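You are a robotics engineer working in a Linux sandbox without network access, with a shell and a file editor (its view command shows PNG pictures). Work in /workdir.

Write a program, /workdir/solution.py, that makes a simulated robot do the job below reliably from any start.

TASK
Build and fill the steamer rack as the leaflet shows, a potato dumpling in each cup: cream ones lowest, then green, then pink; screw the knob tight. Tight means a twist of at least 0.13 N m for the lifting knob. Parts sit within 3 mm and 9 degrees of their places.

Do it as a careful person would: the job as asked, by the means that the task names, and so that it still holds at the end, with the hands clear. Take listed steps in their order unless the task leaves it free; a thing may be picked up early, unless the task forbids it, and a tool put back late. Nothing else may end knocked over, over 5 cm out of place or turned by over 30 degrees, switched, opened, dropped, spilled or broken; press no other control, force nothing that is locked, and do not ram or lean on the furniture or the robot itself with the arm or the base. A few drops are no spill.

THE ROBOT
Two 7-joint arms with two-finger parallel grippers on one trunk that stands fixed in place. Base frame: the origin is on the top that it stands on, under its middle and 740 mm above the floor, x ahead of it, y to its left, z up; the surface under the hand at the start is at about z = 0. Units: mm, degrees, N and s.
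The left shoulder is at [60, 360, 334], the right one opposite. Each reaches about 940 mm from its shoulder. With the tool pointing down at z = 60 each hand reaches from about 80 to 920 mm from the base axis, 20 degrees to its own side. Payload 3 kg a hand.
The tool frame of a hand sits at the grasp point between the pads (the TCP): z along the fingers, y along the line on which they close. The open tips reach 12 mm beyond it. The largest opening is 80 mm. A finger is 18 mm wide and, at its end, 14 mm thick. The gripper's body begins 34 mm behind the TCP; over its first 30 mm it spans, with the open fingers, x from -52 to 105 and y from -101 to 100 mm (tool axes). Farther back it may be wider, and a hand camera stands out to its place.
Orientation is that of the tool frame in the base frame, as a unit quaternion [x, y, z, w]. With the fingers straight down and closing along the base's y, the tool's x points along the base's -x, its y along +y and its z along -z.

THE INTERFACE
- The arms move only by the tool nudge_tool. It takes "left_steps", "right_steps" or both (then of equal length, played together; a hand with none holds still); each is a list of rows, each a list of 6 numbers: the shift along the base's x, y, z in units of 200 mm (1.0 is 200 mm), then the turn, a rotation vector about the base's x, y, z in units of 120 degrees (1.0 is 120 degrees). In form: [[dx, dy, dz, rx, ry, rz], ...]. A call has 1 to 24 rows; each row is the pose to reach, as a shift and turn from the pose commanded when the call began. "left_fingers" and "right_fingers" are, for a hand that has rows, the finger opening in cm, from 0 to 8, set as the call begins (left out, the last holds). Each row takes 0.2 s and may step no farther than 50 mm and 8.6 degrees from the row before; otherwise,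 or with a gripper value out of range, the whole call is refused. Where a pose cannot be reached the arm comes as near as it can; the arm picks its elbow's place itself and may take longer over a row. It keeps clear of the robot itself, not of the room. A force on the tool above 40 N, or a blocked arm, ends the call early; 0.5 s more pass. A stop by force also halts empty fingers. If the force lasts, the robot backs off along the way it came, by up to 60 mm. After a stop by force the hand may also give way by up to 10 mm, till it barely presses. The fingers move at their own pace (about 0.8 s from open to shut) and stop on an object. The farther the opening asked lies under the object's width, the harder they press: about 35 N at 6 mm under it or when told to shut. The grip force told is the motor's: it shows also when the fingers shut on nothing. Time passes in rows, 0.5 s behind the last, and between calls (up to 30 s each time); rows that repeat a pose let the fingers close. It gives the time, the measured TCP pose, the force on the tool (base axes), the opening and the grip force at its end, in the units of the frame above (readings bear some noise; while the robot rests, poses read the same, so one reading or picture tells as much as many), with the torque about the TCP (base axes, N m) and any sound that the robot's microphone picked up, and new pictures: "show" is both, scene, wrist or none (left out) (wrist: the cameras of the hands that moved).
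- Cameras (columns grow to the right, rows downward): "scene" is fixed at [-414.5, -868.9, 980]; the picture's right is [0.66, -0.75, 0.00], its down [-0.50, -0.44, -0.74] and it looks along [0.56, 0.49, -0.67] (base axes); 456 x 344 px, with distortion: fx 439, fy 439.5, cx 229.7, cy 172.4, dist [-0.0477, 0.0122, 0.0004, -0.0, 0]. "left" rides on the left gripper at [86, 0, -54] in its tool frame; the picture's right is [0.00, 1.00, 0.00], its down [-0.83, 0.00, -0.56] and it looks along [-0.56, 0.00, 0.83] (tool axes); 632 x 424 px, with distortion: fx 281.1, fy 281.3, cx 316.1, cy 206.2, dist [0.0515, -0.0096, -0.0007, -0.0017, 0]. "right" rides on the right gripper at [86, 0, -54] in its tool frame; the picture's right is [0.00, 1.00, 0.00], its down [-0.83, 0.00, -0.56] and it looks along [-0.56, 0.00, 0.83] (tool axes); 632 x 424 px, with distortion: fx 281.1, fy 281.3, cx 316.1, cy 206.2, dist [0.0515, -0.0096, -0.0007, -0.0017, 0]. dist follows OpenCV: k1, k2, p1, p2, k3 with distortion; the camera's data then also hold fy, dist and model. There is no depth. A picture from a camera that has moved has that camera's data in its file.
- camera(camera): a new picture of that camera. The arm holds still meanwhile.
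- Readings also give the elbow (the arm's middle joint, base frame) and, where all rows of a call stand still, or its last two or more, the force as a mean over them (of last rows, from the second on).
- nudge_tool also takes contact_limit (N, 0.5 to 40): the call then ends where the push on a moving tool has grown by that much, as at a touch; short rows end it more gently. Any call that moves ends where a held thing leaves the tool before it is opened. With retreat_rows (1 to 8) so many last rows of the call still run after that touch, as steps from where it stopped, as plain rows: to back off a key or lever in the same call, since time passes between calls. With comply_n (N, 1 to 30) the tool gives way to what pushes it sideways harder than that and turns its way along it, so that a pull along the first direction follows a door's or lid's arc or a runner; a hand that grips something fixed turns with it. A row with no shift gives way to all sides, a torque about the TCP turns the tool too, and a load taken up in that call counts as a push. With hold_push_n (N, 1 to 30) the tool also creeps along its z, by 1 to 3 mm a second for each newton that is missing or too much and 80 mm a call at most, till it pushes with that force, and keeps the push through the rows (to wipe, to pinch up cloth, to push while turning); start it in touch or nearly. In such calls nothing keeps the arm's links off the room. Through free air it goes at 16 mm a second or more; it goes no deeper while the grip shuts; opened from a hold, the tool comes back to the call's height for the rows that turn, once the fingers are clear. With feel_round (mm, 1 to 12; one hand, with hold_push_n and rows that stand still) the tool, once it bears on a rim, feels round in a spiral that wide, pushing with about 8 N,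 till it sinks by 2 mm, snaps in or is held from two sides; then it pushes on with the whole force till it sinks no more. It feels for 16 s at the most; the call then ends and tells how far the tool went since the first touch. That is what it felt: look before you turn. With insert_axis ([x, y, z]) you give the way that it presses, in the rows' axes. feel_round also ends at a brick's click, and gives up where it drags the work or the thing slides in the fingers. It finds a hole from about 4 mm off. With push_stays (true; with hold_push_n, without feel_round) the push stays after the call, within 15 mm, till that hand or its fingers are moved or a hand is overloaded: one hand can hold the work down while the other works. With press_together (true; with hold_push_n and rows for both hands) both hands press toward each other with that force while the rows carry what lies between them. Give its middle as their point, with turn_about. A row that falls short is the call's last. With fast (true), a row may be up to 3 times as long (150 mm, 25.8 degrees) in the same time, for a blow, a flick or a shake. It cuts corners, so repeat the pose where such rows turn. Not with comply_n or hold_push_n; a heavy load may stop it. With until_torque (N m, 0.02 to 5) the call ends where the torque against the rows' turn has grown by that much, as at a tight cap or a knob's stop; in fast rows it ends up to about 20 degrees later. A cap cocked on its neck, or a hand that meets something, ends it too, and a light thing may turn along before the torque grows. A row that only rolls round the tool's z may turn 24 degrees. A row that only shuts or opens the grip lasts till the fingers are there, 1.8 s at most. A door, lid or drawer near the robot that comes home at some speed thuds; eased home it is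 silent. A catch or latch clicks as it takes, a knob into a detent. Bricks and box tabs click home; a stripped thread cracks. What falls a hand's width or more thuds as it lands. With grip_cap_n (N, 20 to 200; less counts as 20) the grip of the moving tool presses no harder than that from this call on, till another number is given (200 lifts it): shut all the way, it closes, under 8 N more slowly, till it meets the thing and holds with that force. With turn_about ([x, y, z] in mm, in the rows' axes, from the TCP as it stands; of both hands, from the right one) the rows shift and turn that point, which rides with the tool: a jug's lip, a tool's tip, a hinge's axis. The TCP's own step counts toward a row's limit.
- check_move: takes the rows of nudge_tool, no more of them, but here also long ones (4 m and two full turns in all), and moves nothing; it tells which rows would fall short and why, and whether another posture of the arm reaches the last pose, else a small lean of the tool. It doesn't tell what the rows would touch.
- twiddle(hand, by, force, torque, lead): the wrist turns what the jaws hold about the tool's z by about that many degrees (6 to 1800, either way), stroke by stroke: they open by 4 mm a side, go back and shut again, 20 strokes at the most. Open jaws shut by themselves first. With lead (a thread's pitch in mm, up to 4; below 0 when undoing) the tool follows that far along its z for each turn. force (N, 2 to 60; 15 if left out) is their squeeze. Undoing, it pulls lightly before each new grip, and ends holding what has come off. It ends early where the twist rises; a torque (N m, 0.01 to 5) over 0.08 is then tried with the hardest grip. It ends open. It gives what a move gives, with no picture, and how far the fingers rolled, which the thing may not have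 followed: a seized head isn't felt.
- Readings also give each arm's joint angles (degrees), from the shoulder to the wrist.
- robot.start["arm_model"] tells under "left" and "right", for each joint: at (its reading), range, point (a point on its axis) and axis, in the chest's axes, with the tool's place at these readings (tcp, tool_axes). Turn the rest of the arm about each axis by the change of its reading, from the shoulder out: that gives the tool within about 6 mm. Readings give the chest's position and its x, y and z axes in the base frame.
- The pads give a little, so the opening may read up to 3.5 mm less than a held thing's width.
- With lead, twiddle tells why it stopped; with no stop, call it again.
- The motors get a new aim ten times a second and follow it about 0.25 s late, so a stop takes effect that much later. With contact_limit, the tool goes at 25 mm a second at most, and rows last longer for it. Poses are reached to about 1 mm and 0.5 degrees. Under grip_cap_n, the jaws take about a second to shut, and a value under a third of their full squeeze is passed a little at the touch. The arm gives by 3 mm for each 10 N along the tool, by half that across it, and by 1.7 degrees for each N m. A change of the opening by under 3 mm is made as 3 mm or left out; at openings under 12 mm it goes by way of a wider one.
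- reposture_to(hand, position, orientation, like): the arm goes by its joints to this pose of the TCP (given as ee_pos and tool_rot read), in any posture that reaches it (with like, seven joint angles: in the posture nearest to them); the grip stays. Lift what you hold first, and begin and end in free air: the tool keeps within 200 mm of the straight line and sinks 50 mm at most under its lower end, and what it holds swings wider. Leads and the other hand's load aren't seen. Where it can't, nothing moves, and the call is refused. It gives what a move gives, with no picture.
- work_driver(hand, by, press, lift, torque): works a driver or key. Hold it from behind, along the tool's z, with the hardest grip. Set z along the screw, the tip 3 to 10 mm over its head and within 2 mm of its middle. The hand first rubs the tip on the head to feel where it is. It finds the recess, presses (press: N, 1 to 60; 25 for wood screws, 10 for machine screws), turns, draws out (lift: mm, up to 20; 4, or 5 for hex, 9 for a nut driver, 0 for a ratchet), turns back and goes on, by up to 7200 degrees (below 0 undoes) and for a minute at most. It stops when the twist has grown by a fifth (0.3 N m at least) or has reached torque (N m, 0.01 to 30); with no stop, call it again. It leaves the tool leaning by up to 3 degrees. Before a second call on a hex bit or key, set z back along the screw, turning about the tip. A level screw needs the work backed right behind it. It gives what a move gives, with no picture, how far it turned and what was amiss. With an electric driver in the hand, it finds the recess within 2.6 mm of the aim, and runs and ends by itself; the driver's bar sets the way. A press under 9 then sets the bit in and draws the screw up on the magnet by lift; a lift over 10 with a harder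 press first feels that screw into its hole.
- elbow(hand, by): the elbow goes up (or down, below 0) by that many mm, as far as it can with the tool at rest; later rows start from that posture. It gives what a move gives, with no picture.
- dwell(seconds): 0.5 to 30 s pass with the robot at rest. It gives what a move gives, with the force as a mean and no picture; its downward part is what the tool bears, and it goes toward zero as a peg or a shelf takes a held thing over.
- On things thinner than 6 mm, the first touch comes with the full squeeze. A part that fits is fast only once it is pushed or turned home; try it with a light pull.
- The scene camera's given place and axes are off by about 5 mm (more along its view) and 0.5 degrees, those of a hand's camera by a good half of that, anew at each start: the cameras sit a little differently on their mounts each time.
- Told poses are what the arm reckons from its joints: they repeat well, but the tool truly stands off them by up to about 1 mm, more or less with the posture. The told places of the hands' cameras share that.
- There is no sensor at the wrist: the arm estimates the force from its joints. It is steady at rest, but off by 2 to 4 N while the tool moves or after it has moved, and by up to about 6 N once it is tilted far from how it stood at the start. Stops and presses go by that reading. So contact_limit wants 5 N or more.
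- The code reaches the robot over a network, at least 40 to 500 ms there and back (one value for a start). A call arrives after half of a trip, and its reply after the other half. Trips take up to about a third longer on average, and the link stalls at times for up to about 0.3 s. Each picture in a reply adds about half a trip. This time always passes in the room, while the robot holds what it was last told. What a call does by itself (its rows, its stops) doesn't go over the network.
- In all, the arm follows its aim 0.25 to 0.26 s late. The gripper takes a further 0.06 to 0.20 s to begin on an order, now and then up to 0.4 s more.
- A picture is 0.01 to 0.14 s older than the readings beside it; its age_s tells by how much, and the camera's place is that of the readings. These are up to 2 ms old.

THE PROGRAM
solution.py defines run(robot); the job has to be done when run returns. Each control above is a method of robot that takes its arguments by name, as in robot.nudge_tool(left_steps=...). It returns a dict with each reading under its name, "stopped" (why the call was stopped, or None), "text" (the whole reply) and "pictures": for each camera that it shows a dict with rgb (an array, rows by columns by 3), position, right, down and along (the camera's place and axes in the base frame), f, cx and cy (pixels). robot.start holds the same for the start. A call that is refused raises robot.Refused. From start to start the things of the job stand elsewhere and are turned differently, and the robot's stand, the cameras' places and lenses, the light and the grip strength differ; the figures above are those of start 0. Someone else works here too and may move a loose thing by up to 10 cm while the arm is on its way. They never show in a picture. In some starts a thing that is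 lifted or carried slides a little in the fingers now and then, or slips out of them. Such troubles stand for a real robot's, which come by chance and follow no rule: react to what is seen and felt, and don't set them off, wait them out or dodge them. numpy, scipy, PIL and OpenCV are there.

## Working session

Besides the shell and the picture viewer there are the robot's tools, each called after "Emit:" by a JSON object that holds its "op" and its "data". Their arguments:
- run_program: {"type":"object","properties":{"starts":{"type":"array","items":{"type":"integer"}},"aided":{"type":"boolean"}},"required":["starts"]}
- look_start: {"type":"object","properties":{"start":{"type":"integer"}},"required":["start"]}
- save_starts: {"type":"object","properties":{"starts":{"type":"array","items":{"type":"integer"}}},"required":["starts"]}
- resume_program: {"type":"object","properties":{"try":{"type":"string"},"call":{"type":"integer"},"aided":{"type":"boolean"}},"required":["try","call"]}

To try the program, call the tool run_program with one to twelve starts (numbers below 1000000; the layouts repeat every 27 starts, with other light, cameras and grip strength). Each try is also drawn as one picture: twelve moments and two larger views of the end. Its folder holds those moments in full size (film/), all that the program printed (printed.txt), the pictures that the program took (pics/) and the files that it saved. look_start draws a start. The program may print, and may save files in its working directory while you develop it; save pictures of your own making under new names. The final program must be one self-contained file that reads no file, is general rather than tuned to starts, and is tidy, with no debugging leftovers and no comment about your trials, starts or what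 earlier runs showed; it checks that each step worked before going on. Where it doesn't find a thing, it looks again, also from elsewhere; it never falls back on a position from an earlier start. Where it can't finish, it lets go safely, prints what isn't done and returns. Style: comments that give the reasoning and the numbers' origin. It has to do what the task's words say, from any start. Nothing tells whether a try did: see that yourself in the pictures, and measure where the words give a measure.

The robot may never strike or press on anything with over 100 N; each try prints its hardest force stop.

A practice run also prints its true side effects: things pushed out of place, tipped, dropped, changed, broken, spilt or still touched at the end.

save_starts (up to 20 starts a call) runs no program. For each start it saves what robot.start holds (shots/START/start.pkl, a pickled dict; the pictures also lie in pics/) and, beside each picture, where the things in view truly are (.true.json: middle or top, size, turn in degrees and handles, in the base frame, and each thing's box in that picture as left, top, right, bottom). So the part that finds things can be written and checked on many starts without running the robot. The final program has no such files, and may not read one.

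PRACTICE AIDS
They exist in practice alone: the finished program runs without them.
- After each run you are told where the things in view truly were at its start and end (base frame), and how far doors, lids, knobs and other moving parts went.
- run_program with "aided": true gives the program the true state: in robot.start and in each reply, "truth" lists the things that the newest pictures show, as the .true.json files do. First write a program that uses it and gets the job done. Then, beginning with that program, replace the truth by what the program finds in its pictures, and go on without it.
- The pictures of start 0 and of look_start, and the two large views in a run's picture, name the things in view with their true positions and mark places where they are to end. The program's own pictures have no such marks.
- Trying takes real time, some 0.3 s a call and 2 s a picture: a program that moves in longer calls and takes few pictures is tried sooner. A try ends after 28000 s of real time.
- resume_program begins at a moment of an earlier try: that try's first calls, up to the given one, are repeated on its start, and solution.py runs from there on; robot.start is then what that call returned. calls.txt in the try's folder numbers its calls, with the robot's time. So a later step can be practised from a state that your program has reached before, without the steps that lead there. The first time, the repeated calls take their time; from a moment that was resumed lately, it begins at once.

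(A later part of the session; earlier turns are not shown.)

```bash
cd /workdir; cat src/10_base.py src/20_view.py
```

```text
"""Builds and fills the dumpling steamer as its leaflet shows.

The leaflet's order: foot; three times a tray, then a spacer tube and four dumplings
(cream, green, pink); lid; knob. The right arm does the work and finds everything
with its hand camera, which it first calibrates on the perforations of a tray.
The post is taller than the fingers are long, so the hand leans away from it and
can lower each part right down to its seat.

Units are mm, degrees and N. A pose is [x, y, z, yaw, pitch, roll] of the TCP. With
all angles 0 the fingers point down and the camera is on the side of -x; with a
negative pitch the hand leans away from the camera's side, which puts the camera on top.
"""
from itertools import combinations, islice, permutations, product

import cv2
import numpy as np
from scipy.optimize import least_squares
from scipy.spatial import cKDTree
from scipy.spatial.transform import Rotation

# The parts, as measured in calibrated close-up pictures.
FOOT_R, FOOT_RIM, COLLAR_TOP = 68.0, 11.0, 24.0
POST_HALF, POST_SHOULDER, POST_TOP, STUD_FACE_R = 5.0, 174.0, 189.0, 2.0
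TRAY_R, PLATE, HUB_R, HUB_TOP, HOLE_HALF = 76.0, 3.0, 12.5, 18.0, 5.5
CUP_AT, CUP_R, CUP_TOP, DOT_Z = 47.4, 25.0, 13.5, 3.3
TUBE_R, TUBE_BORE, TUBE_H = 11.25, 7.5, 28.0
LID_R, LID_TOP = 60.0, 12.0
KNOB_R, KNOB_H, NECK_R, KNOB_SEAT, THREAD_PITCH = 17.5, 28.0, 10.0, 175.6, 1.0
DUMPLING_R, DUMPLING_H, BOARD_TOP = 20.0, 29.0, 10.0
STOREY = HUB_TOP + TUBE_H
COLOURS = ("cream", "green", "pink")
STACK = ["tray", "tube"] * 3 + ["lid", "knob"]

UP = np.array([0.0, 0.0, 1.0])
FINGERS_DOWN = np.diag([-1.0, 1.0, -1.0])


class Trouble(Exception):
    """A step did not work out; the caller looks again and has another go."""


def heading(angle):
    """Level unit vector(s) at this angle from the base's x."""
    a = np.radians(angle)
    return np.stack([np.cos(a), np.sin(a), np.zeros_like(a)], -1)


def bearing(v):
    return np.degrees(np.arctan2(v[..., 1], v[..., 0]))


def wrap(angle, period=360.0):
    return (angle + period / 2) % period - period / 2


def at_height(p, z):
    return np.array([p[0], p[1], z], float)


def apart(a, b):
    """Level distance."""
    return np.hypot(a[0] - b[0], a[1] - b[1])


def spin(yaw):
    return Rotation.from_euler("z", yaw, degrees=True).as_matrix()


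def turned(vector):
    return Rotation.from_rotvec(vector, degrees=True).as_matrix()


def pose(p, yaw, pitch, roll=0.0):
    return np.array([p[0], p[1], p[2], yaw, pitch, roll], float)


def lifted(q, dz):
    return q + [0, 0, dz, 0, 0, 0]


def axes_of(q):
    """The tool's axes (columns) at the pose(s) q."""
    angles = np.asarray(q)[..., 3:6] * [1, -1, 1]
    return Rotation.from_euler("ZYX", angles, degrees=True).as_matrix() @ FINGERS_DOWN


def pose_from(p, axes, yaw_near):
    yaw, pitch, roll = Rotation.from_matrix(axes @ FINGERS_DOWN).as_euler("ZYX", degrees=True)
    return pose(p, yaw_near + wrap(yaw - yaw_near), -pitch, roll)


def ring(radius, z, count):
    return radius * heading(np.arange(count) * 360.0 / count) + z * UP


# ---------------------------------------------------------------- pictures

def camera_axes(picture):
    told = np.column_stack([picture["right"], picture["down"], picture["along"]])
    return Rotation.from_matrix(told).as_matrix()


def blur(image, sigma):
    return cv2.GaussianBlur(image, None, sigma)


def disc_kernel(diameter):
    size = int(diameter) // 2 * 2 + 1
    return cv2.getStructuringElement(cv2.MORPH_ELLIPSE, (size, size))


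def look_up(image, uv, outside=np.nan):
    """The image's values at pixel positions of any shape."""
    flat = uv.reshape(-1, uv.shape[-2] if uv.ndim > 1 else 1, 2).astype(np.float32)
    values = cv2.remap(image, flat[..., 0], flat[..., 1], cv2.INTER_LINEAR,
                       borderValue=(outside,) * 3)
    return values.reshape(uv.shape[:-1] + image.shape[2:])


class View:
    """A hand camera's picture, with the camera's place corrected by `mount`
    (a shift and a turn in the camera's own axes)."""

    def __init__(self, picture, mount, tool_in_camera, opening):
        self.K = np.array([[picture["f"], 0, picture["cx"]],
                           [0, picture["fy"], picture["cy"]], [0, 0, 1]])
        self.dist = np.array(picture["dist"], float)
        self.told = np.array(picture["position"], float), camera_axes(picture)
        self.tcp = self.told[0] + self.told[1] @ tool_in_camera[0]
        self.tool_axes = self.told[1] @ tool_in_camera[1]
        self.remount(mount)
        # In logarithms, shade and colour cast are mere offsets.
        self.log = np.log(picture["rgb"].astype(np.float32) + 6)
        self.grey = self.log.mean(2)
        # Blur leaves an edge in its place only in the plain values.
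        self.light = picture["rgb"].astype(np.float32).mean(2)
        self.free = self._past_fingers(opening)

    def remount(self, mount):
        self.eye = self.told[0] + self.told[1] @ mount[:3]
        self.axes = self.told[1] @ turned(mount[3:])

    def project(self, points):
        c = (np.asarray(points, float) - self.eye) @ self.axes
        depth = np.maximum(c[..., 2], 1.0)
        x, y = np.clip(c[..., 0] / depth, -2, 2), np.clip(c[..., 1] / depth, -2, 2)
        k1, k2, p1, p2, k3 = self.dist
        r2 = x * x + y * y
        gain = 1 + r2 * (k1 + r2 * (k2 + r2 * k3))
        xd = x * gain + 2 * p1 * x * y + p2 * (r2 + 2 * x * x)
        yd = y * gain + p1 * (r2 + 2 * y * y) + 2 * p2 * x * y
        return np.stack([xd, yd], -1) * np.diag(self.K)[:2] + self.K[:2, 2]

    def rays(self, uv):
        """Unit directions of sight through these pixels."""
        n = cv2.undistortPoints(np.asarray(uv, float).reshape(-1, 1, 2), self.K, self.dist)[:, 0]
        d = np.column_stack([n, np.ones(len(n))]) @ self.axes.T
        return d / np.linalg.norm(d, axis=1, keepdims=True)

    def on_level(self, uv, z):
        d = self.rays(uv)
        return self.eye + d * (z - self.eye[2]) / np.minimum(d[:, 2:], -1e-3)

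    def sees(self, points):
        """Which of the points lie in the picture and not behind a finger."""
        return look_up(self.free, self.project(points), 0) > 0.99

    def flat(self, image, centre, half, step, axes=np.eye(3)):
        """The image redrawn on a square of a plane, and the plane's point for each pixel."""
        a = np.arange(-half, half + step / 2, step)
        points = centre + a[:, None, None] * axes[:, 0] + a[None, :, None] * axes[:, 1]
        return look_up(image, self.project(points)), points

    def _past_fingers(self, opening):
        free = np.ones(self.grey.shape, np.float32)
        for low, high in finger_boxes(opening):
            corners = box_corners(low - 2, high + 2) @ self.tool_axes.T + self.tcp
            cv2.fillConvexPoly(free, cv2.convexHull(self.project(corners).astype(np.int32)), 0)
        return free

    def tints(self, table):
        """Per pixel: warmth (red over blue) and greenness, both counted from the table's."""
        return tints_of(blur(self.log, 1.0)) - table


def tints_of(log):
    r, g, b = log[..., 0], log[..., 1], log[..., 2]
    return np.stack([r - b, g - (r + b) / 2], -1)


def table_tint(view):
    """The table's colour: the commonest one in a view from high above."""
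    tints = tints_of(blur(view.log, 2.0))[view.free > 0][::7]
    bluer = tints[tints[:, 0] <= np.percentile(tints[:, 0], 55)]
    return np.median(bluer, axis=0)
```

```bash
cd /workdir; cat src/30_find.py
```

```text
# ---------------------------------------------------------------- finding things
# Tints counted from the table's blue: steel has a warmth of 0.15 to 0.4, wood and
# dumplings over 0.5. Greenness is about -0.04 for wood, 0 for steel, 0.09 for cream,
# 0.47 for green and -0.43 for pink dumplings.

def off_table(view, table):
    """1 where a pixel shows anything but the table; NaN behind the fingers."""
    warmth = view.tints(table)[..., 0]
    glare = view.log.min(2) > np.log(235)
    return np.where(view.free > 0, (warmth > 0.1) | glare, np.nan).astype(np.float32)


def ring_mean(image, inner, outer):
    """Mean of the known pixels in a ring round each pixel, and the share that is known."""
    r = np.hypot(*(np.indices((2 * int(outer) + 3,) * 2) - int(outer) - 1))
    kernel = ((r >= inner) & (r <= outer)).astype(np.float32)
    kernel /= kernel.sum()
    known = cv2.filter2D(np.isfinite(image).astype(np.float32), -1, kernel,
                         borderType=cv2.BORDER_CONSTANT)
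    total = cv2.filter2D(np.nan_to_num(image), -1, kernel, borderType=cv2.BORDER_CONSTANT)
    return total / np.maximum(known, 1e-3), known


def peaks(score, least, spacing):
    """Rows and columns of the local maxima over `least`, the best first."""
    score = np.nan_to_num(score, nan=-9).astype(np.float32)
    tops = np.argwhere((score >= cv2.dilate(score, np.ones((5, 5)))) & (score > least))
    kept = []
    for top in sorted(tops, key=lambda t: -score[tuple(t)]):
        if all(np.hypot(*(top - k)) > spacing for k in kept):
            kept.append(top)
    return [tuple(k) for k in kept]


def vertex(before, at, after):
    """Where the parabola through three samples peaks, from the middle one."""
    return np.clip((before - after) / np.minimum(2 * (before - 2 * at + after), -1e-9), -1, 1)


def below_camera(view, z):
    """Middle and half width of the square at height z that the picture covers best."""
    middle = view.on_level(view.K[:2, 2], z)[0]
    return middle, min(1.1 * np.linalg.norm(middle - view.eye), 480)


def edge_points(view, image, points, normals, reach):
    """Slides each point along its normal to where the image rises most steeply.
    Returns the moved points of those that met an edge."""
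    steps = np.linspace(-reach, reach, 41)
    line = points[:, None] + steps[:, None] * normals[:, None]
    values = cv2.GaussianBlur(look_up(image, view.project(line)), (7, 1), 1.2)
    rise = np.nan_to_num(np.gradient(values, axis=1))
    rows, k = np.arange(len(points)), rise[:, 1:-1].argmax(1) + 1
    best = rise[rows, k]
    shift = steps[k] + vertex(rise[rows, k - 1], best, rise[rows, k + 1]) * reach / 20
    met = view.sees(line).all(1) & (best > 0.3 * np.median(best)) & (abs(shift) < 0.9 * reach)
    return (points + shift[:, None] * normals)[met], met


def fit_circle(view, image, centre, radius, reach):
    """The level circle near the given one across which the image rises outwards:
    its centre, its radius and the share of its outline that agrees."""
    normals = ring(1, 0, 72)
    centre, share = np.array(centre, float), 0.0
    for span in (reach, reach * 0.6):
        found, _ = edge_points(view, image, centre + radius * normals, normals, span)
        if len(found) < 18:
            return centre, radius, 0.0
        fit = least_squares(lambda x: np.hypot(*(found[:, :2] - x[:2]).T) - x[2],
                            [*centre[:2], radius], loss="cauchy", f_scale=reach / 12)
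        centre[:2], radius = fit.x[:2], fit.x[2]
        share = np.sum(abs(fit.fun) < reach / 5) / len(normals)
    return centre, radius, share


def find_discs(view, table, kinds, least=0.62):
    """Discs against the table's blue. `kinds` maps a name to the radius and height of its
    rim; the result lists (name, centre), the clearest first."""
    step, found = 1.5, []
    steel = off_table(view, table) * (view.tints(table)[..., 0] < 0.55)
    for name, (radius, z) in kinds.items():
        flat, points = view.flat(steel, *below_camera(view, z), step)
        inner, known = ring_mean(flat, (radius - 5) / step, radius / step)
        outer, _ = ring_mean(flat, (radius + 2.5) / step, (radius + 7) / step)
        score = np.where(known > 0.7, inner - outer, 0)
        found += [(score[k], name, points[k]) for k in peaks(score, least, 60 / step)]
    kept = []
    for _, name, centre in sorted(found, key=lambda disc: -disc[0]):
        if all(apart(centre, other) > 50 for _, other in kept):
            kept.append((name, centre))
    return kept


def find_dumplings(view, table, support=None):
    """Colour and middle of the underside of each dumpling. Unless `support` tells the height
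    that they lie on, it is the table's where that shows round them, and else the board's."""
    tints, solid = view.tints(table), off_table(view, table)
    warmth, green = tints[..., 0], tints[..., 1]
    masks = {"cream": (warmth > 0.48) & (green > 0.025) & (green < 0.22),
             "green": (warmth > 0.4) & (green > 0.22), "pink": (warmth > 0.4) & (green < -0.22)}
    found = []
    for colour, mask in masks.items():
        mask = cv2.morphologyEx((mask & (view.free > 0)).astype(np.uint8), cv2.MORPH_OPEN,
                                disc_kernel(7))
        outlines = cv2.findContours(mask, cv2.RETR_EXTERNAL, cv2.CHAIN_APPROX_NONE)[0]
        for outline in outlines:
            blob = cv2.drawContours(np.zeros_like(mask), [outline], 0, 1, -1)
            depth = cv2.distanceTransform(blob, cv2.DIST_L2, 5)
            edge = outline[:, 0].astype(float)
            clear = cv2.erode(view.free, np.ones((7, 7)), borderValue=0)
            edge = edge[look_up(clear, edge, 0) > 0.5]
            for row, column in peaks(depth, max(5, 0.75 * depth.max()), 1.6 * depth.max()):
                near = edge[np.hypot(*(edge - [column, row]).T) < 1.9 * depth[row, column]]
                if len(near) < 3.5 * depth[row, column]:
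                    continue
                z = support
                if z is None:
                    around = [column, row] + ring(1.45 * depth[row, column], 0, 36)[:, :2]
                    z = 0.0 if np.sum(look_up(solid, around) < 0.5) > 14 else BOARD_TOP
                guess = view.on_level([column, row], z + DUMPLING_H / 2)[0]
                centre, size = fit_dumpling(view, near, guess)
                if 0.8 < size < 1.15:
                    found.append((colour, at_height(centre, z)))
    return found


def fit_dumpling(view, outline, guess):
    """Centre, at the height of the guess, and relative size of the flattened ball that the
    rays through the outline touch. Stretched in z it is a true ball."""
    stretch = np.array([1, 1, 2 * DUMPLING_R / DUMPLING_H])
    rays = view.rays(outline) * stretch
    rays /= np.linalg.norm(rays, axis=1, keepdims=True)

    def misses(x):
        to_centre = (at_height(x, guess[2]) - view.eye) * stretch
        return np.linalg.norm(np.cross(rays, to_centre), axis=1) - x[2]

    fit = least_squares(misses, [*guess[:2], DUMPLING_R], loss="cauchy", f_scale=0.7)
    is_round = np.median(abs(fit.fun)) < 1.2
    return at_height(fit.x, guess[2]), is_round * fit.x[2] / DUMPLING_R


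def find_tubes(view, middle, half):
    """Centres of tube ends that face up in this level square: a dark bore in a bright ring."""
    grey, points = view.flat(np.where(view.free > 0, view.grey, np.nan), middle, half, 1.0)
    bore, known = ring_mean(grey, 0, 4.5)
    smooth = blur(grey, 0.8)
    rim = np.sort([np.roll(smooth, np.round(d[:2]).astype(int), (0, 1))
                   for d in ring(9.3, 0, 16)], axis=0)[1]
    found = []
    for k in peaks(np.where(known > 0.95, rim - bore, 0), 0.4, 15):
        centre, radius, share = fit_circle(view, view.light, points[k], TUBE_BORE, 3.0)
        if share > 0.7 and abs(radius - TUBE_BORE) < 1.3:
            found.append(centre)
    return found


def fit_tube(view, top):
    """Middle of a standing tube's upper end within 6 mm of this point, or None."""
    end, clearness = fit_rings(view, top, (TUBE_BORE, TUBE_R), 6)
    bore, wall = (look_up(view.grey, view.project(end + ring(r, 0, 24))) for r in (4.5, 9.4))
    say('   rings', end - top, clearness, np.percentile(wall, 20) - np.median(bore))
    if clearness < 1.5 or np.percentile(wall, 20) - np.median(bore) < 0.2:
        return None
    return view.on_level(view.project(end), top[2])[0]


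def tube_shows(view, top, way):
    """Whether the post passes through a tube's end at this point. Seen from the side `way`,
    square to a face of the post, the bore shows as a dark gap right and left of it."""
    contrasts = []
    for side in heading(way + np.array([90, -90])):
        grey = look_up(view.grey, view.project(top + np.arange(4.5, 11.1, 0.25)[:, None] * side))
        contrasts.append(grey[-11:].max() - grey[:12].min())
    return min(contrasts) > 0.45


def find_knobs(view, table):
    """Centres of the tops of black, knob-sized lumps with the bare table round them."""
    step = 1.5
    square = (*below_camera(view, KNOB_H - 5), step)
    grey, points = view.flat(np.where(view.free > 0, view.grey, np.nan), *square)
    solid, _ = view.flat(off_table(view, table), *square)
    warmth, _ = view.flat(view.tints(table)[..., 0], *square)
    core, known = ring_mean(grey, 0, 13 / step)
    spread = np.sqrt(abs(ring_mean(grey ** 2, 0, 13 / step)[0] - core ** 2))
    around, known_around = ring_mean(grey, 26 / step, 32 / step)
    likely = ((known > 0.95) & (known_around > 0.5) & (spread < 0.3)
              & (ring_mean(solid, 26 / step, 32 / step)[0] < 0.5)
              & (ring_mean(solid, 0, 13 / step)[0] > 0.6)
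              & (ring_mean(warmth, 0, 13 / step)[0] < 0.45))
    found = []
    for k in peaks(np.where(likely, around - core, 0), 0.45, 30 / step):
        centre, radius, share = fit_circle(view, view.grey, at_height(points[k], KNOB_H - 1),
                                           KNOB_R, 7.0)
        if share > 0.5 and abs(radius - KNOB_R) < 3:
            found.append(centre)
    return found


def fit_neck(view, guess):
    """Middle of the knob's underside, from the arc of its round, black neck that faces
    a slanting camera; or None."""
    normals = heading(bearing(view.eye - guess) + np.linspace(-32, 32, 17))
    found, _ = edge_points(view, view.grey, guess + NECK_R * normals, normals, 6.0)
    if len(found) < 11:
        return None
    fit = least_squares(lambda x: np.hypot(*(found[:, :2] - x).T) - NECK_R, guess[:2],
                        loss="cauchy", f_scale=0.2)
    middle = at_height(fit.x, guess[2])
    inside, outside = (np.median(look_up(view.grey, view.project(middle + r * normals)))
                       for r in (NECK_R - 2, NECK_R + 3))
    return middle if np.median(abs(fit.fun)) < 0.3 and outside - inside > 0.25 else None


def knob_gap(view, post):
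    """How far the knob stands above its seat, or None if there is none on the stud. Seen from
    the side, its black head overhangs the neck and stands out against the bright lid."""
    offsets = np.outer([1, -1], np.linspace(13, 15, 5)).reshape(-1, 1)
    seated = at_height(post, KNOB_SEAT + 7.5) + offsets * heading(bearing(view.eye - post) + 90)
    found, _ = edge_points(view, view.grey, seated + 3 * UP, np.tile(-UP, (10, 1)), 10.0)
    if len(found) < 8:
        return None
    above, below = (np.median(look_up(view.grey, view.project(found + dz * UP))) for dz in (4, -4))
    say('   gap', found[:, 2] - seated[0, 2], below - above)
    return found[:, 2].mean() - seated[0, 2] if below - above > 0.5 else None


def find_leaflet(views, table):
    """Middle, backward direction and half width of the leaflet's lower edge, or None.
    It is the first long stretch of paper that is met on the way out from the robot."""
    step, middle = 3.0, np.array([500.0, -200.0, 0.0])
    flats = [view.flat(off_table(view, table), middle, 480, step) for view in views]
    votes, points = np.array([flat for flat, _ in flats]), flats[0][1]
    paper = np.nansum(votes, 0) > 0.99 * np.isfinite(votes).sum(0)
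    unseen = np.isnan(votes).all(0)
    # No part is as much as 200 mm long.
    wide = cv2.morphologyEx((paper | unseen).astype(np.uint8), cv2.MORPH_OPEN,
                            np.ones((9, int(200 / step))), borderValue=0) & paper
    wide[points[..., 0] < middle[0]] = 0
    columns = np.flatnonzero(wide.any(0))
    edge = points[wide.argmax(0)[columns], columns]
    best = None
    for angle in np.arange(-30, 30.1, 0.5) if len(edge) else ():
        depth = edge @ heading(angle)
        agree = abs(depth - depth[:, None]) < 4
        on_line = agree[agree.sum(1).argmax()]
        if best is None or on_line.sum() > len(best[1]):
            best = heading(angle), edge[on_line]
    if best is None or len(best[1]) < 120 / step:
        return None
    # Its ends are where the table shows again behind that line.
    back, edge = best
    along, inside = np.arange(-600, 600, 5.0), edge[len(edge) // 2]
    probes = inside + 25 * back + along[:, None] * np.cross(UP, back)
    bare = np.any([look_up(off_table(view, table), view.project(probes)) < 0.5 for view in views], 0)
    ends = along[bare & (along < 0)].max(initial=-600), along[bare & (along > 0)].min(initial=600)
    return inside + np.mean(ends) * np.cross(UP, back), back, np.ptp(ends) / 2


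CUPS = CUP_AT * heading(np.arange(4) * 90.0 + 45)
CUP_DOTS = np.vstack([[0, 0, 0], ring(8.0, 0, 4), ring(15.2, 0, 12)])
TRAY_DOTS = (CUPS[:, None] + CUP_DOTS).reshape(-1, 3) + DOT_Z * UP


def find_dots(view, origin, axes):
    """The perforations round a tray's guessed pose, as points in the plane of its dots."""
    step = 0.4
    grey, points = view.flat(view.grey, origin + axes[:, 2] * DOT_Z, 100, step, axes)
    smooth = blur(grey, 1.0 / step)
    xx, yy, xy = (cv2.Sobel(smooth, -1, *order, scale=0.25 / step ** 2)
                  for order in ((2, 0), (0, 2), (1, 1)))
    # A dot curves up in every direction; an edge or a groove does not.
    dip = np.nan_to_num((xx + yy) / 2 - np.hypot((xx - yy) / 2, xy))
    top = (dip >= cv2.dilate(dip, np.ones((9, 9)))) & (dip > 0.03)
    i, j = np.nonzero(top[1:-1, 1:-1])
    i, j = i + 1, j + 1
    bowl = np.nan_to_num(xx + yy)
    di = vertex(bowl[i - 1, j], bowl[i, j], bowl[i + 1, j])
    dj = vertex(bowl[i, j - 1], bowl[i, j], bowl[i, j + 1])
    dots = points[i, j] + step * (di[:, None] * axes[:, 0] + dj[:, None] * axes[:, 1])
    return dots[view.sees(dots)] if len(dots) else dots


def cup_centres(dots):
    """The dots that have four others evenly round them and a ring of more beyond."""
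    if len(dots) < 17:
        return np.zeros((0, 3))
    distance, index = cKDTree(dots).query(dots, 17)
    inner = distance[:, 1:5].mean(1)
    lopsided = np.linalg.norm(dots[index[:, 1:5]].mean(1) - dots, axis=1)
    outer = (abs(distance[:, 5:] / inner[:, None] - 1.9) < 0.25).sum(1)
    return dots[(abs(inner - 8) < 2) & (lopsided < 0.7) & (outer >= 8)
                & (np.ptp(distance[:, 1:5], axis=1) < 2)]


class TrayFit:
    """A tray's pose (the middle of its underside and its axes) from its perforations."""

    def __init__(self, origin, axes):
        self.origin, self.axes = np.array(origin, float), axes
        self.model = self.pixels = np.zeros((0, 3))

    @property
    def yaw(self):
        return bearing(self.axes[:, 0])

    @property
    def tilt(self):
        return np.degrees(np.arccos(min(self.axes[2, 2], 1.0)))

    def solve(self, view, model, pixels, level=False):
        def placed(x):
            return self.origin + x[:3], turned(x[3:]) @ self.axes

        def misses(x):
            origin, axes = placed(x)
            stay = x[[2, 3, 4]] * (3.0 if level else 0.02)
            return np.r_[(view.project(model @ axes.T + origin) - pixels).ravel(), stay]

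        self.origin, self.axes = placed(least_squares(misses, np.zeros(6), loss="soft_l1",
                                                      f_scale=0.5).x)

    def refine(self, view, level=False):
        """From a pose that is right within 3 mm; tells how many dots agree."""
        for tolerance in (3.2, 1.5, 0.7):
            dots = find_dots(view, self.origin, self.axes)
            if len(dots) < 10:
                return 0
            distance, index = cKDTree(dots).query(TRAY_DOTS @ self.axes.T + self.origin)
            near = distance < tolerance
            if near.sum() < 10:
                return 0
            self.model, self.pixels = TRAY_DOTS[near], view.project(dots[index[near]])
            self.solve(view, self.model, self.pixels, level)
        return len(self.model)


def fit_tray(view, origin, axes, cups=3):
    """The tray within some 20 mm and 20 degrees of tilt of this pose, or None.
    At least so many empty cups have to show; fewer than two leave it level."""
    centres = cup_centres(find_dots(view, origin, axes))
    local = (centres - origin) @ axes
    keep = abs(np.hypot(local[:, 0], local[:, 1]) - CUP_AT) < 24
    centres, local = centres[keep], local[keep]
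    if not cups <= len(centres) <= 4:
        return None
    # Neighbouring cups lie along the tray's axes; the tray looks the same every 90 degrees.
    ways = [bearing(a - b) + 45 * (apart(a, b) > 80) for a, b in combinations(local, 2)]
    ways = np.radians(ways or [bearing(local[0]) + 45])
    turn = np.angle(np.sum(np.exp(4j * ways)), deg=True) / 4
    which = cKDTree(CUPS @ spin(turn).T).query(local)[1]
    if len(set(which)) < len(which):
        return None
    axes = axes @ spin(turn)
    tray = TrayFit(np.mean(centres - (CUPS[which] + DOT_Z * UP) @ axes.T, axis=0), axes)
    if len(centres) > 1:
        tray.solve(view, CUPS[which] + DOT_Z * UP, view.project(centres))
    return tray if tray.refine(view, level=len(centres) < 2) >= 12 * cups else None


def calibrate(views, trays, mount):
    """The camera's mount that makes several views of one tray on the table agree."""
    first = trays[0]
    quarters = [np.round((t.yaw - first.yaw) / 90) * 90 for t in trays]

    def misses(x):
        out = []
        for k, (view, tray) in enumerate(zip(views, trays)):
            # The arm's own pose is good to some 0.3 mm and 0.05 degrees from view to view.
            slack = x[10 + 6 * k:16 + 6 * k]
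            view.remount(x[:6] + slack)
            points = tray.model @ spin(x[9] + quarters[k]).T + x[6:9]
            out += [(view.project(points) - tray.pixels).ravel() / 0.2,
                    slack / [0.3, 0.3, 0.3, 0.05, 0.05, 0.05]]
        return np.concatenate(out + [[x[8] / 0.5]])

    start = np.r_[mount, first.origin[:2], 0, first.yaw, np.zeros(6 * len(views))]
    fit = least_squares(misses, start, loss="soft_l1")
    for view in views:
        view.remount(fit.x[:6])
    return fit.x[:6], np.abs(fit.x[10:].reshape(-1, 6)[:, :3]).max()


def fit_square(views, centre, outlines, play):
    """Centre and yaw of concentric level squares, given as (half side, height), whose edges
    show best within `play` of this point; and how much they stand out from other yaws."""
    step, half = 0.1, 12.0
    sides = np.repeat(np.arange(4) * 90.0, 9)
    along = np.tile(np.linspace(-0.85, 0.85, 9), 4)[:, None]
    slopes = [(size, np.dstack(np.gradient(blur(np.nan_to_num(
        view.flat(view.light, at_height(centre, z), half, step)[0]), 2.0))))
              for size, z in outlines for view in views]

    def strength(shifts, yaw):
        normals, total = heading(yaw + sides)[:, :2], 0
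        for size, slope in slopes:
            edge = size * (normals + along * heading(yaw + sides + 90)[:, :2])
            at = (shifts[:, None] + edge + half) / step
            across = (look_up(slope, at[..., ::-1], 0) * normals).sum(-1)
            rooted = np.sign(across) * np.sqrt(abs(across))
            total = total + abs(rooted.reshape(len(shifts), 4, -1).mean(2)).sum(1)
        return total

    grid = np.stack(np.meshgrid(*[np.linspace(-1, 1, 9)] * 2), -1).reshape(-1, 2)
    shift, yaws, typical = np.zeros(2), np.arange(0, 90, 2.0), None
    for span in (play, play / 4):
        scores = np.array([strength(shift + span * grid, yaw) for yaw in yaws])
        turn, place = np.unravel_index(scores.argmax(), scores.shape)
        shift, yaw = shift + span * grid[place], yaws[turn]
        typical, yaws = typical or np.median(scores.max(1)), yaw + np.arange(-3, 3.1, 0.2)
    return centre + at_height(shift, 0), yaw, scores.max() / typical


def fit_rings(view, centre, radii, play):
    """Centre of concentric level circles whose edges show best within `play` of this point,
    whatever lies behind them; and how much they stand out. Their size tells their height."""
    step = max(radii) / 80
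    half = 1.2 * max(radii) + play
    flat = blur(np.nan_to_num(view.flat(view.log, centre, half, step)[0]), 1.5)
    slopes, normals = np.gradient(flat, axis=(0, 1)), ring(1, 0, 60)[:, :2]

    def strength(shifts, size):
        total = 0
        for radius in radii:
            at = (shifts[:, None] + size * radius * normals + half)[..., ::-1] / step
            across = sum(look_up(slopes[k], at, 0) * normals[:, k, None] for k in (0, 1))
            total = total + np.sqrt(np.linalg.norm(across, axis=2)).mean(1)
        return total

    grid = np.stack(np.meshgrid(*[np.linspace(-1, 1, 21)] * 2), -1).reshape(-1, 2)
    shift, size, typical = np.zeros(2), 1.0, None
    for span, growth in ((play, 0.08), (play / 8, 0.02)):
        sizes = size + growth * np.linspace(-1, 1, 11)
        scores = np.array([strength(shift + span * grid, s) for s in sizes])
        which, place = np.unravel_index(scores.argmax(), scores.shape)
        shift, size, typical = shift + span * grid[place], sizes[which], typical or np.median(scores)
    return view.eye + (centre + at_height(shift, 0) - view.eye) / size, scores.max() / typical


def fit_hole(view, centre):
    """Centre and yaw of the dark square hole near this point of a hub's top, or None."""
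    grey, points = view.flat(view.grey, centre, 26, 0.4)
    inner, outer = ring_mean(grey, 0, 5 / 0.4)[0], ring_mean(grey, 8.5 / 0.4, 11.5 / 0.4)[0]
    for k in peaks(outer - inner, 0.3, 20)[:2]:
        place, yaw, clearness = fit_square([view], points[k], [(HOLE_HALF, centre[2])], 2.4)
        if clearness > 1.15:
            return place, yaw
    return None


def find_studs(view, guess, reach):
    """Where the stud's face may be, within reach of the guess: a light disc in a dark chamfer."""
    step = 0.2
    grey, points = view.flat(view.grey, at_height(guess, POST_TOP), reach + 3, step)
    face, known = ring_mean(grey, 0, 1.5 / step)
    smooth = blur(grey, 1.0)
    chamfer = np.sort([np.roll(smooth, np.round(d[:2] / step).astype(int), (0, 1))
                       for d in ring(2.45, 0, 16)], axis=0)[10]
    found = []
    for k in peaks(np.where(known > 0.95, face - chamfer, 0), 0.03, 3 / step)[:8]:
        centre, radius, share = fit_circle(view, -view.light, points[k], STUD_FACE_R, 0.9)
        if share > 0.5 and abs(radius - STUD_FACE_R) < 0.4 and apart(centre, guess) < reach:
            found.append(centre)
    return found


def fit_post(views, guess, reach):
    """Place and yaw of the post from views of its top from several sides, or None.
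    Only the true stud is seen in the same place from two of them."""
    studs = np.array([stud for view in views for stud in find_studs(view, guess, reach)])
    if len(studs) < 2:
        return None
    together = np.linalg.norm(studs - studs[:, None], axis=2) < 1.2
    same = studs[together[together.sum(1).argmax()]]
    # The square's chamfer is 1.4 mm wide and 2.5 mm high.
    outlines = [(POST_HALF - 0.1, POST_SHOULDER - 1), (POST_HALF - 1.5, POST_SHOULDER + 1.5)]
    middle, yaw, clearness = fit_square(views, same.mean(0), outlines, 0.6)
    if len(same) < 2 or clearness < 1.1:
        return None
    # The stud hides parts of the far edges. Those that face a camera give the true yaw.
    along = np.linspace(-3.6, 3.6, 15)
    for _ in range(2):
        slants = []
        for view, side in product(views, yaw + np.arange(4) * 90):
            if abs(wrap(bearing(view.eye - middle) - side)) < 68:
                edge = (at_height(middle, outlines[0][1]) + outlines[0][0] * heading(side)
                        + along[:, None] * heading(side + 90))
                found, met = edge_points(view, -view.light, edge, heading(np.full(15, side)), 0.9)
                if met.sum() > 11:
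                    slants.append(-np.polyfit(along[met], (found - middle) @ heading(side), 1)[0])
        yaw += np.degrees(np.median(slants)) if slants else 0
    return at_height(same.mean(0), 0), yaw
```

```bash
cd /workdir; cat src/40_room.py src/50_hand.py src/60_parts.py
```

```text
# ---------------------------------------------------------------- the arm in the room

def finger_boxes(opening):
    """Both fingers as boxes (low and high corner) in the tool's frame: tip, slant, root."""
    boxes = []
    for x, y0, y1, z0, z1 in ((9, 0, 15, -7, 12), (10, 8, 21, -16, -7), (10.5, 11, 27, -36, -16)):
        for side in (1, -1):
            ys = sorted([side * (opening / 2 + y0), side * (opening / 2 + y1)])
            boxes.append([[-x, ys[0], z0], [x, ys[1], z1]])
    return np.array(boxes, float)


def box_corners(low, high):
    return np.where(np.indices((2, 2, 2)).reshape(3, -1).T, high, low)


def prism(outline, y0, y1, step):
    """Points on the mantle of a prism along the tool's y with this outline in x and z."""
    corners = np.array(outline, float)
    rim = np.vstack([np.linspace(a, b, int(np.linalg.norm(b - a) / step) + 1, endpoint=False)
                     for a, b in zip(corners, np.roll(corners, -1, 0))])
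    return np.array([[x, y, z] for x, z in rim
                     for y in np.linspace(y0, y1, int((y1 - y0) / step) + 2)])


# The hand's body in the tool's frame, measured in pictures of it.
HAND_BODY = np.vstack([
    prism([(23, -34), (32, -60), (32, -75), (-32, -75), (-32, -60), (-23, -34)], -101, 101, 7),
    prism([(33, -85), (33, -160), (-33, -160), (-33, -85)], -95, 95, 12),
    prism([(-25, -44), (-25, -84), (-52, -84), (-52, -44)], -16, 16, 7),
    prism([(73, -63), (91.5, -50), (104.5, -69), (86, -82)], -13, 13, 6),
    prism([(31, -84), (73, -66), (80, -76), (31, -94)], -6, 6, 7),
    *[ring(46, z, 36) for z in range(-107, -170, -10)]])


def hand_points(opening):
    fingers = [prism([(low[0], low[2]), (high[0], low[2]), (high[0], high[2]), (low[0], high[2])],
                     low[1], high[1], 6.5) for low, high in finger_boxes(opening)]
    return np.vstack(fingers + [HAND_BODY])


SHOULDER = np.array([60.0, -360.0, 334.0])
LAST_JOINT = np.radians(np.arange(-204, 115, 4.0))


def posture(poses):
    """For each pose: degrees left to the nearest joint limit, the elbow and the wrist.

    The links' lengths and the limits are those of robot.start["arm_model"]. For each angle
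    of the last joint the rest follows in closed form; the arm likes its elbow high."""
    def dot(a, b):
        return (a * b).sum(-1)

    x, y, z = (axes_of(poses)[:, None, :, k] for k in range(3))
    crank = np.sin(LAST_JOINT)[:, None] * y - np.cos(LAST_JOINT)[:, None] * x
    wrist = poses[:, None, :3] - 207 * z - 88 * crank
    span = wrist - SHOULDER
    a, b = 316 * 384 - 82.5 ** 2, 82.5 * (316 + 384)
    with np.errstate(invalid="ignore"):
        q4 = np.arctan2(b, a) + np.arccos((dot(span, span) - 316 ** 2 - 384 ** 2 - 2 * 82.5 ** 2)
                                          / (2 * np.hypot(a, b)))
        along = 316 * np.cos(q4) + 82.5 * np.sin(q4) + 384
        aside = 82.5 * np.cos(q4) - 316 * np.sin(q4) - 82.5
        q6 = (np.arctan2(dot(span, crank), dot(span, z)) % (2 * np.pi)
              - np.arccos(along / np.hypot(dot(span, z), dot(span, crank))))
        forearm = np.cos(q6)[..., None] * z + np.sin(q6)[..., None] * crank
        offset = (span - along[..., None] * forearm) / aside[..., None]
        q2 = np.arccos(np.cos(q4) * forearm[..., 2] - np.sin(q4) * offset[..., 2])
        q5 = np.arccos(np.clip(dot(np.cross(forearm, offset), np.cross(crank, z)), -1, 1))
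    q2, q4, q5, q6 = np.degrees([q2, q4, q5, q6])
    slack = np.nan_to_num(np.min([99 - q2, 174 - q4, 164 - q5, q6 + 33, 179 - q6], 0), nan=-90)
    elbow = np.nan_to_num(wrist - 384 * forearm + 82.5 * offset)
    rows, best = np.arange(len(poses)), (elbow[..., 2] + 40 * np.minimum(slack, 6)).argmax(1)
    # A limit that is only avoided by swinging the elbow far down counts as reached.
    sunk = elbow[..., 2].max(1) - elbow[rows, best, 2]
    spare = np.minimum(slack[rows, best], (110 - sunk) / 10)
    # The last joint's range, as a yaw from the direction in which the arm reaches.
    turn = poses[:, 3] - bearing(poses[:, :3] - SHOULDER)
    return np.min([spare, turn + 115, 195 - turn], 0), elbow[rows, best], wrist[rows, best]


class Room:
    """What the arm has to miss: upright columns (x, y, radius, top) and the leaning leaflet.
    As nothing overhangs, a pose that is clear can be reached and left straight from above."""

    def __init__(self, columns, leaflet, shunned=()):
        # The bases of both arms and the mast between them.
        robot = [[60, -360, 85, 400], [60, 360, 95, 700], [0, 0, 85, 900]]
        self.columns = np.array([*robot, *columns], float)
        self.leaflet, self.shunned = leaflet, shunned

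    def gap(self, points, enough, own_base=True):
        """Each point's distance from the nearest obstacle but the table, up to `enough`."""
        gap = np.full(len(points), float(enough))
        low, high = points.min(0) - enough, points.max(0) + enough
        for x, y, radius, top in self.columns[0 if own_base else 1:]:
            if top > low[2] and low[0] - radius < x < high[0] + radius \
                    and low[1] - radius < y < high[1] + radius:
                side = np.hypot(points[:, 0] - x, points[:, 1] - y) - radius
                gap = np.minimum(gap, np.maximum(side, points[:, 2] - top))
        if self.leaflet is not None:
            # It leans back by 30 degrees or more and is under 300 mm high.
            middle, back, half = self.leaflet
            behind, along = (points - middle) @ back, (points - middle) @ np.cross(UP, back)
            gap = np.minimum(gap, np.max([0.5 * points[:, 2] - 0.87 * behind, abs(along) - half,
                                          points[:, 2] - 300], 0))
        return gap

    def clearance(self, poses, points, enough=12.0):
        """For each pose, the least gap of these points of the tool's frame and of the forearm;
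        far below zero where the arm does not reach."""
        out = np.full(len(poses), -99.0)
        if not len(poses):
            return out
        spare, elbows, wrists = posture(poses)
        for k in np.flatnonzero(spare > 0.5):
            axes = axes_of(poses[k])
            # Wrist and forearm as balls of 62 mm.
            neck = poses[k, :3] - np.outer([190, 230], axes[:, 2])
            links = np.vstack([neck, np.linspace(wrists[k], elbows[k], 9)[:5]])
            arm = min(self.gap(links, 62 + enough, own_base=False).min(), links[:, 2].min()) - 62
            out[k] = min(arm, self.gap(points @ axes.T + poses[k, :3], enough).min())
        return out


YAWS = np.arange(-170, 270, 5.0)


def poses_for(point, held, yaws, pitch):
    """The poses at these yaws that bring the tool frame's point `held` to `point`."""
    poses = np.array([pose(point, yaw, pitch) for yaw in yaws])
    poses[:, :3] -= axes_of(poses) @ held
    return poses


def best_of(poses, room, points, rise, enough=12.0):
    """The pose with the widest margin, and that margin: the lesser of the clearance in mm and
    the degrees that the joints have to spare, there and up to `rise` above it."""
    spare = np.min([posture(lifted(poses, dz))[0] for dz in np.linspace(0, rise, 4)], 0)
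    clearance = np.full(len(poses), -99.0)
    clearance[spare > 0] = room.clearance(poses[spare > 0], points, enough)
    margin = np.minimum(clearance, spare)
    # A pose like one that has failed is tried again only where nothing else will do.
    for failed in room.shunned:
        alike = (abs(poses - failed) < [20, 20, 70, 18, 8, 20]).all(1)
        margin[alike] = np.minimum(margin[alike], 2.1 + margin[alike] / 100)
    turn = poses[:, 3] - bearing(poses[:, :3] - SHOULDER)
    best = np.argmax(margin + (clearance + spare) / 8 - abs(turn - 30) / 150)
    return poses[best], margin[best]
# ---------------------------------------------------------------- moving the hand

NO_LOAD = np.zeros((0, 3))


def steps_along(waypoints, stride):
    """Poses after the first waypoint, at most `stride` mm and 8 degrees apart."""
    steps = []
    for a, b in zip(waypoints, waypoints[1:]):
        count = max(np.linalg.norm((b - a)[:3]) / stride, np.linalg.norm((b - a)[3:]) / 8)
        steps.extend(np.linspace(a, b, int(np.ceil(count)) + 1)[1:])
    return np.array(steps or waypoints[-1:])


def rows_for(start, poses):
    """The poses as rows of nudge_tool."""
    turns = Rotation.from_matrix(axes_of(poses) @ axes_of(start).T).as_rotvec(degrees=True)
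    return np.hstack([(poses[:, :3] - start[:3]) / 200, turns / 120]).tolist()


class Hand:
    """One of the hands: its moves, its grip and its camera."""

    def __init__(self, robot, side):
        self.robot, self.side = robot, side
        self.mount = np.zeros(6)
        self.pose = np.zeros(6)
        self.note(robot.start)
        picture = robot.start["pictures"][side]
        to_camera = camera_axes(picture).T
        self.tool_in_camera = (to_camera @ (self.pose[:3] - picture["position"]),
                               to_camera @ axes_of(self.pose))

    def note(self, reply):
        """Takes in the readings of a reply."""
        axes = Rotation.from_quat(reply[self.side + "_tool_rot"]).as_matrix()
        self.pose = pose_from(reply[self.side + "_ee_pos"], axes, self.pose[3])
        self.opening, self.grip = reply[self.side + "_width"], reply[self.side + "_grasp_force"]
        self.force = np.array(reply[self.side + "_wrist_force"])
        return reply

    def nudge(self, poses, opening=None, **options):
        """One call through these poses; tells why it was stopped, if it was."""
        options[self.side + "_steps"] = rows_for(self.pose, np.array(poses))
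        if opening is not None:
            options[self.side + "_fingers"] = float(np.clip(opening / 10, 0, 8))
        return self.note(self.robot.nudge_tool(**options))["stopped"]

    def follow(self, waypoints, stride=45.0, **options):
        """Goes through the waypoints and comes to rest; tells why it was stopped, if it was."""
        steps = steps_along([self.pose, *waypoints], stride)
        steps = np.vstack([steps, steps[-1], steps[-1]])
        # Twenty rows keep the turn of a call under half a revolution.
        for part in np.array_split(steps, int(np.ceil(len(steps) / 20))):
            stopped = self.nudge(part, **options)
            if stopped:
                return stopped
            if np.linalg.norm((part[-1] - self.pose)[:3]) > 6 or abs(part[-1] - self.pose)[3:].max() > 4:
                return "out of reach"
        return None

    def go(self, *waypoints, **options):
        stopped = self.follow(waypoints, **options)
        if stopped:
            raise Trouble(f"a move was cut short: {stopped}")

    def shift(self, offsets, **options):
        """One call of plain shifts. Turns by tenths of a degree would only wind up the
        friction in the wrist, so fine moves leave them out."""
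        return self.nudge([self.pose + np.r_[offset, 0, 0, 0] for offset in offsets], **options)

    def point(self, held):
        """Where this point of the tool's frame is now."""
        return self.pose[:3] + axes_of(self.pose) @ held

    def centre(self, held, goal, within):
        """Brings a point of the tool's frame to the goal. The joints stick and slip by
        up to a millimetre, so this takes some tries."""
        for _ in range(8):
            miss = goal - self.point(held)
            if np.hypot(*miss[:2]) < within and abs(miss[2]) < 1.0:
                break
            self.shift([0.8 * miss] * 3)

    def feel_down(self, depth, limit=6.0):
        """Goes slowly down by up to `depth`; tells whether it met something."""
        count = min(int(depth / 2) + 1, 22)
        stopped = self.shift(np.outer(np.minimum(np.arange(1, count + 2), count), -UP * depth / count),
                             contact_limit=limit)
        if stopped and "force" not in stopped:
            raise Trouble(f"a move was cut short: {stopped}")
        return bool(stopped)

    def fingers(self, opening):
        self.nudge([self.pose] * 3, opening=opening)

    def look(self):
        picture = self.robot.camera(camera=self.side)["pictures"][self.side]
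        return View(picture, self.mount, self.tool_in_camera, self.opening)

    def aimed_at(self, point, distance, yaw, pitch):
        """The pose whose camera has this point in the middle of its picture."""
        shift, axes = self.tool_in_camera
        return poses_for(point, axes.T @ (distance * UP - shift), [yaw], pitch)[0]

    def reaches(self, waypoints):
        """Whether the arm, as it stands, can follow the waypoints without meeting itself."""
        steps = steps_along([self.pose, *waypoints], 20)
        steps = steps[np.unique(np.linspace(0, len(steps) - 1, 24).round().astype(int))]
        reply = self.robot.check_move(**{self.side + "_steps": rows_for(self.pose, steps)})
        return "fall short" not in reply["text"]

    def ways_to(self, goal, room, load, margin):
        """Ways to the goal, the lowest first, that keep the hand and its load this far clear of
        everything, but for the first stretch straight up and the last one straight down."""
        points = np.vstack([hand_points(self.opening), load])

        def is_clear(poses):
            lowest = poses[:, 2] + (axes_of(poses)[:, 2] @ points.T).min(1)
            return (room.clearance(poses, points, margin + 1) >= margin) & (lowest >= margin)

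        def clear_above(q):
            poses = np.array([lifted(q, dz) for dz in range(0, 300, 10)])
            return poses[np.argmax(is_clear(poses))]

        def raised(q, z, out):
            return pose(at_height(q, z) + out * heading(bearing(q[:3] - SHOULDER)), *q[3:])

        first, last = clear_above(self.pose), clear_above(goal)
        for top in np.arange(max(first[2], last[2]), 460, 30):
            # Close to the shoulder the elbow cannot fold far enough; a bulge avoids that.
            for bulge in (0, 70, 140):
                for out_first, out_last in ((0, 0), (bulge, 0), (0, bulge))[:3 if bulge else 1]:
                    way = [first, raised(first, top, out_first),
                           raised((first + last) / 2, top, bulge), raised(last, top, out_last), last]
                    if is_clear(steps_along(way, 20)).all():
                        yield way + [goal]

    def travel(self, goal, room, load=NO_LOAD, onward=0.0):
        """Goes to the goal by a way that also lets it go `onward` straight down from there."""
        for margin in (15, 6):
            for way in islice(self.ways_to(goal, room, load, margin), 8):
                if self.reaches(way + [lifted(goal, -onward)]):
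                    return self.go(*way, stride=28.0 if len(load) else 45.0)
        raise Trouble("there is no clear way")
# ---------------------------------------------------------------- what is where

# Each kind of thing as columns: radius and height.
SHAPES = {"tray": [(TRAY_R, CUP_TOP), (HUB_R, HUB_TOP)], "lid": [(LID_R, PLATE), (HUB_R, LID_TOP)],
          "tube": [(TUBE_R, TUBE_H)], "knob": [(KNOB_R, KNOB_H)],
          **{colour: [(DUMPLING_R, 22), (17, 26), (11, DUMPLING_H)] for colour in COLOURS}}


class Thing:
    """A loose part: its kind, the middle of its underside and its yaw."""

    def __init__(self, kind, at, yaw=0.0):
        self.kind, self.at, self.yaw = kind, at, yaw

    def columns(self):
        return [[*self.at[:2], radius, self.at[2] + top] for radius, top in SHAPES[self.kind]]


class Rack:
    """The foot and what sits on its post."""

    def __init__(self):
        self.post, self.yaw = None, 0.0
        self.parts = []
        # The top tray: its turn from the post's yaw and which of its cups are filled.
        self.twist, self.filled = 0.0, set()
        self.tight = False

    @property
    def seat(self):
        """The height at which the next part comes to rest."""
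        return COLLAR_TOP + sum(SHAPES[kind][-1][1] for kind in self.parts)

    @property
    def floor(self):
        """The height of the top tray's underside."""
        return COLLAR_TOP + STOREY * (self.parts.count("tray") - 1)

    @property
    def colour(self):
        """The colour that belongs on the top tray."""
        return COLOURS[self.parts.count("tray") - 1]

    @property
    def next(self):
        """The kind of thing that the leaflet asks for next; None when all is done."""
        if self.parts[-1:] == ["tube"] and len(self.filled) < 4:
            return self.colour
        return None if self.tight else (STACK + ["twist"])[len(self.parts)]

    @property
    def rim(self):
        """Radius and height of the uppermost disc."""
        if "lid" in self.parts:
            return LID_R, COLLAR_TOP + 3 * STOREY + PLATE
        return (TRAY_R, self.floor + PLATE) if self.parts else (FOOT_R, FOOT_RIM)

    def cups(self):
        return at_height(self.post, self.floor) + CUPS @ spin(self.yaw + self.twist).T

    def move_to(self, post, yaw):
        self.post, self.yaw = post, self.yaw + wrap(yaw - self.yaw, 90)

    def columns(self):
        middle = list(self.post[:2])
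        corners = self.post + ring(POST_HALF, 0, 4) @ spin(self.yaw + 45).T
        columns = [middle + [3, POST_TOP], middle + [POST_HALF, POST_SHOULDER + 1],
                   middle + [HUB_R, self.seat], middle + [FOOT_R, FOOT_RIM + 6],
                   *[[*corner[:2], 2.1, POST_SHOULDER + 1] for corner in corners]]
        if self.parts:
            columns.append(middle + [TRAY_R, self.floor + CUP_TOP])
            for cup in self.cups()[sorted(self.filled)]:
                columns += Thing(COLOURS[0], cup + (PLATE + 1) * UP).columns()
        if "lid" in self.parts:
            columns.append(middle + [*self.rim])
        if "knob" in self.parts:
            columns.append(middle + [KNOB_R, POST_TOP + KNOB_H])
        return columns


class Hold:
    """How a part sits in the hand: the middle of its underside and its axes in the tool's frame."""

    def __init__(self, thing, tcp, tool_axes, at, axes):
        self.thing = thing
        self.at, self.axes = tool_axes.T @ (at - tcp), tool_axes.T @ axes

    def seen_from(self, view):
        """The part's place and axes in the room when this picture was taken."""
        return view.tcp + view.tool_axes @ self.at, view.tool_axes @ self.axes

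    def carry(self, point, part_yaw, yaw_near):
        """The hand's pose that has the part level at this point and yaw."""
        axes = spin(part_yaw) @ self.axes.T
        return pose_from(point - axes @ self.at, axes, yaw_near)

    def poses(self, point, part_yaws):
        """All such poses, also those that differ by a full turn of the wrist."""
        poses = np.array([self.carry(point, part_yaw, near) for part_yaw in part_yaws
                          for near in (0, 110)])
        return np.unique(poses.round(3), axis=0)

    def points(self):
        rings = [ring(share * radius, z, int(share * radius) + 4) for share in (0.2, 0.6, 1)
                 for radius, top in SHAPES[self.thing.kind] for z in (0, top)]
        return np.vstack(rings) @ self.axes.T + self.at


def name_of(kind):
    return kind + " dumpling" if kind in COLOURS else kind.replace("twist", "knob's tightening")
```

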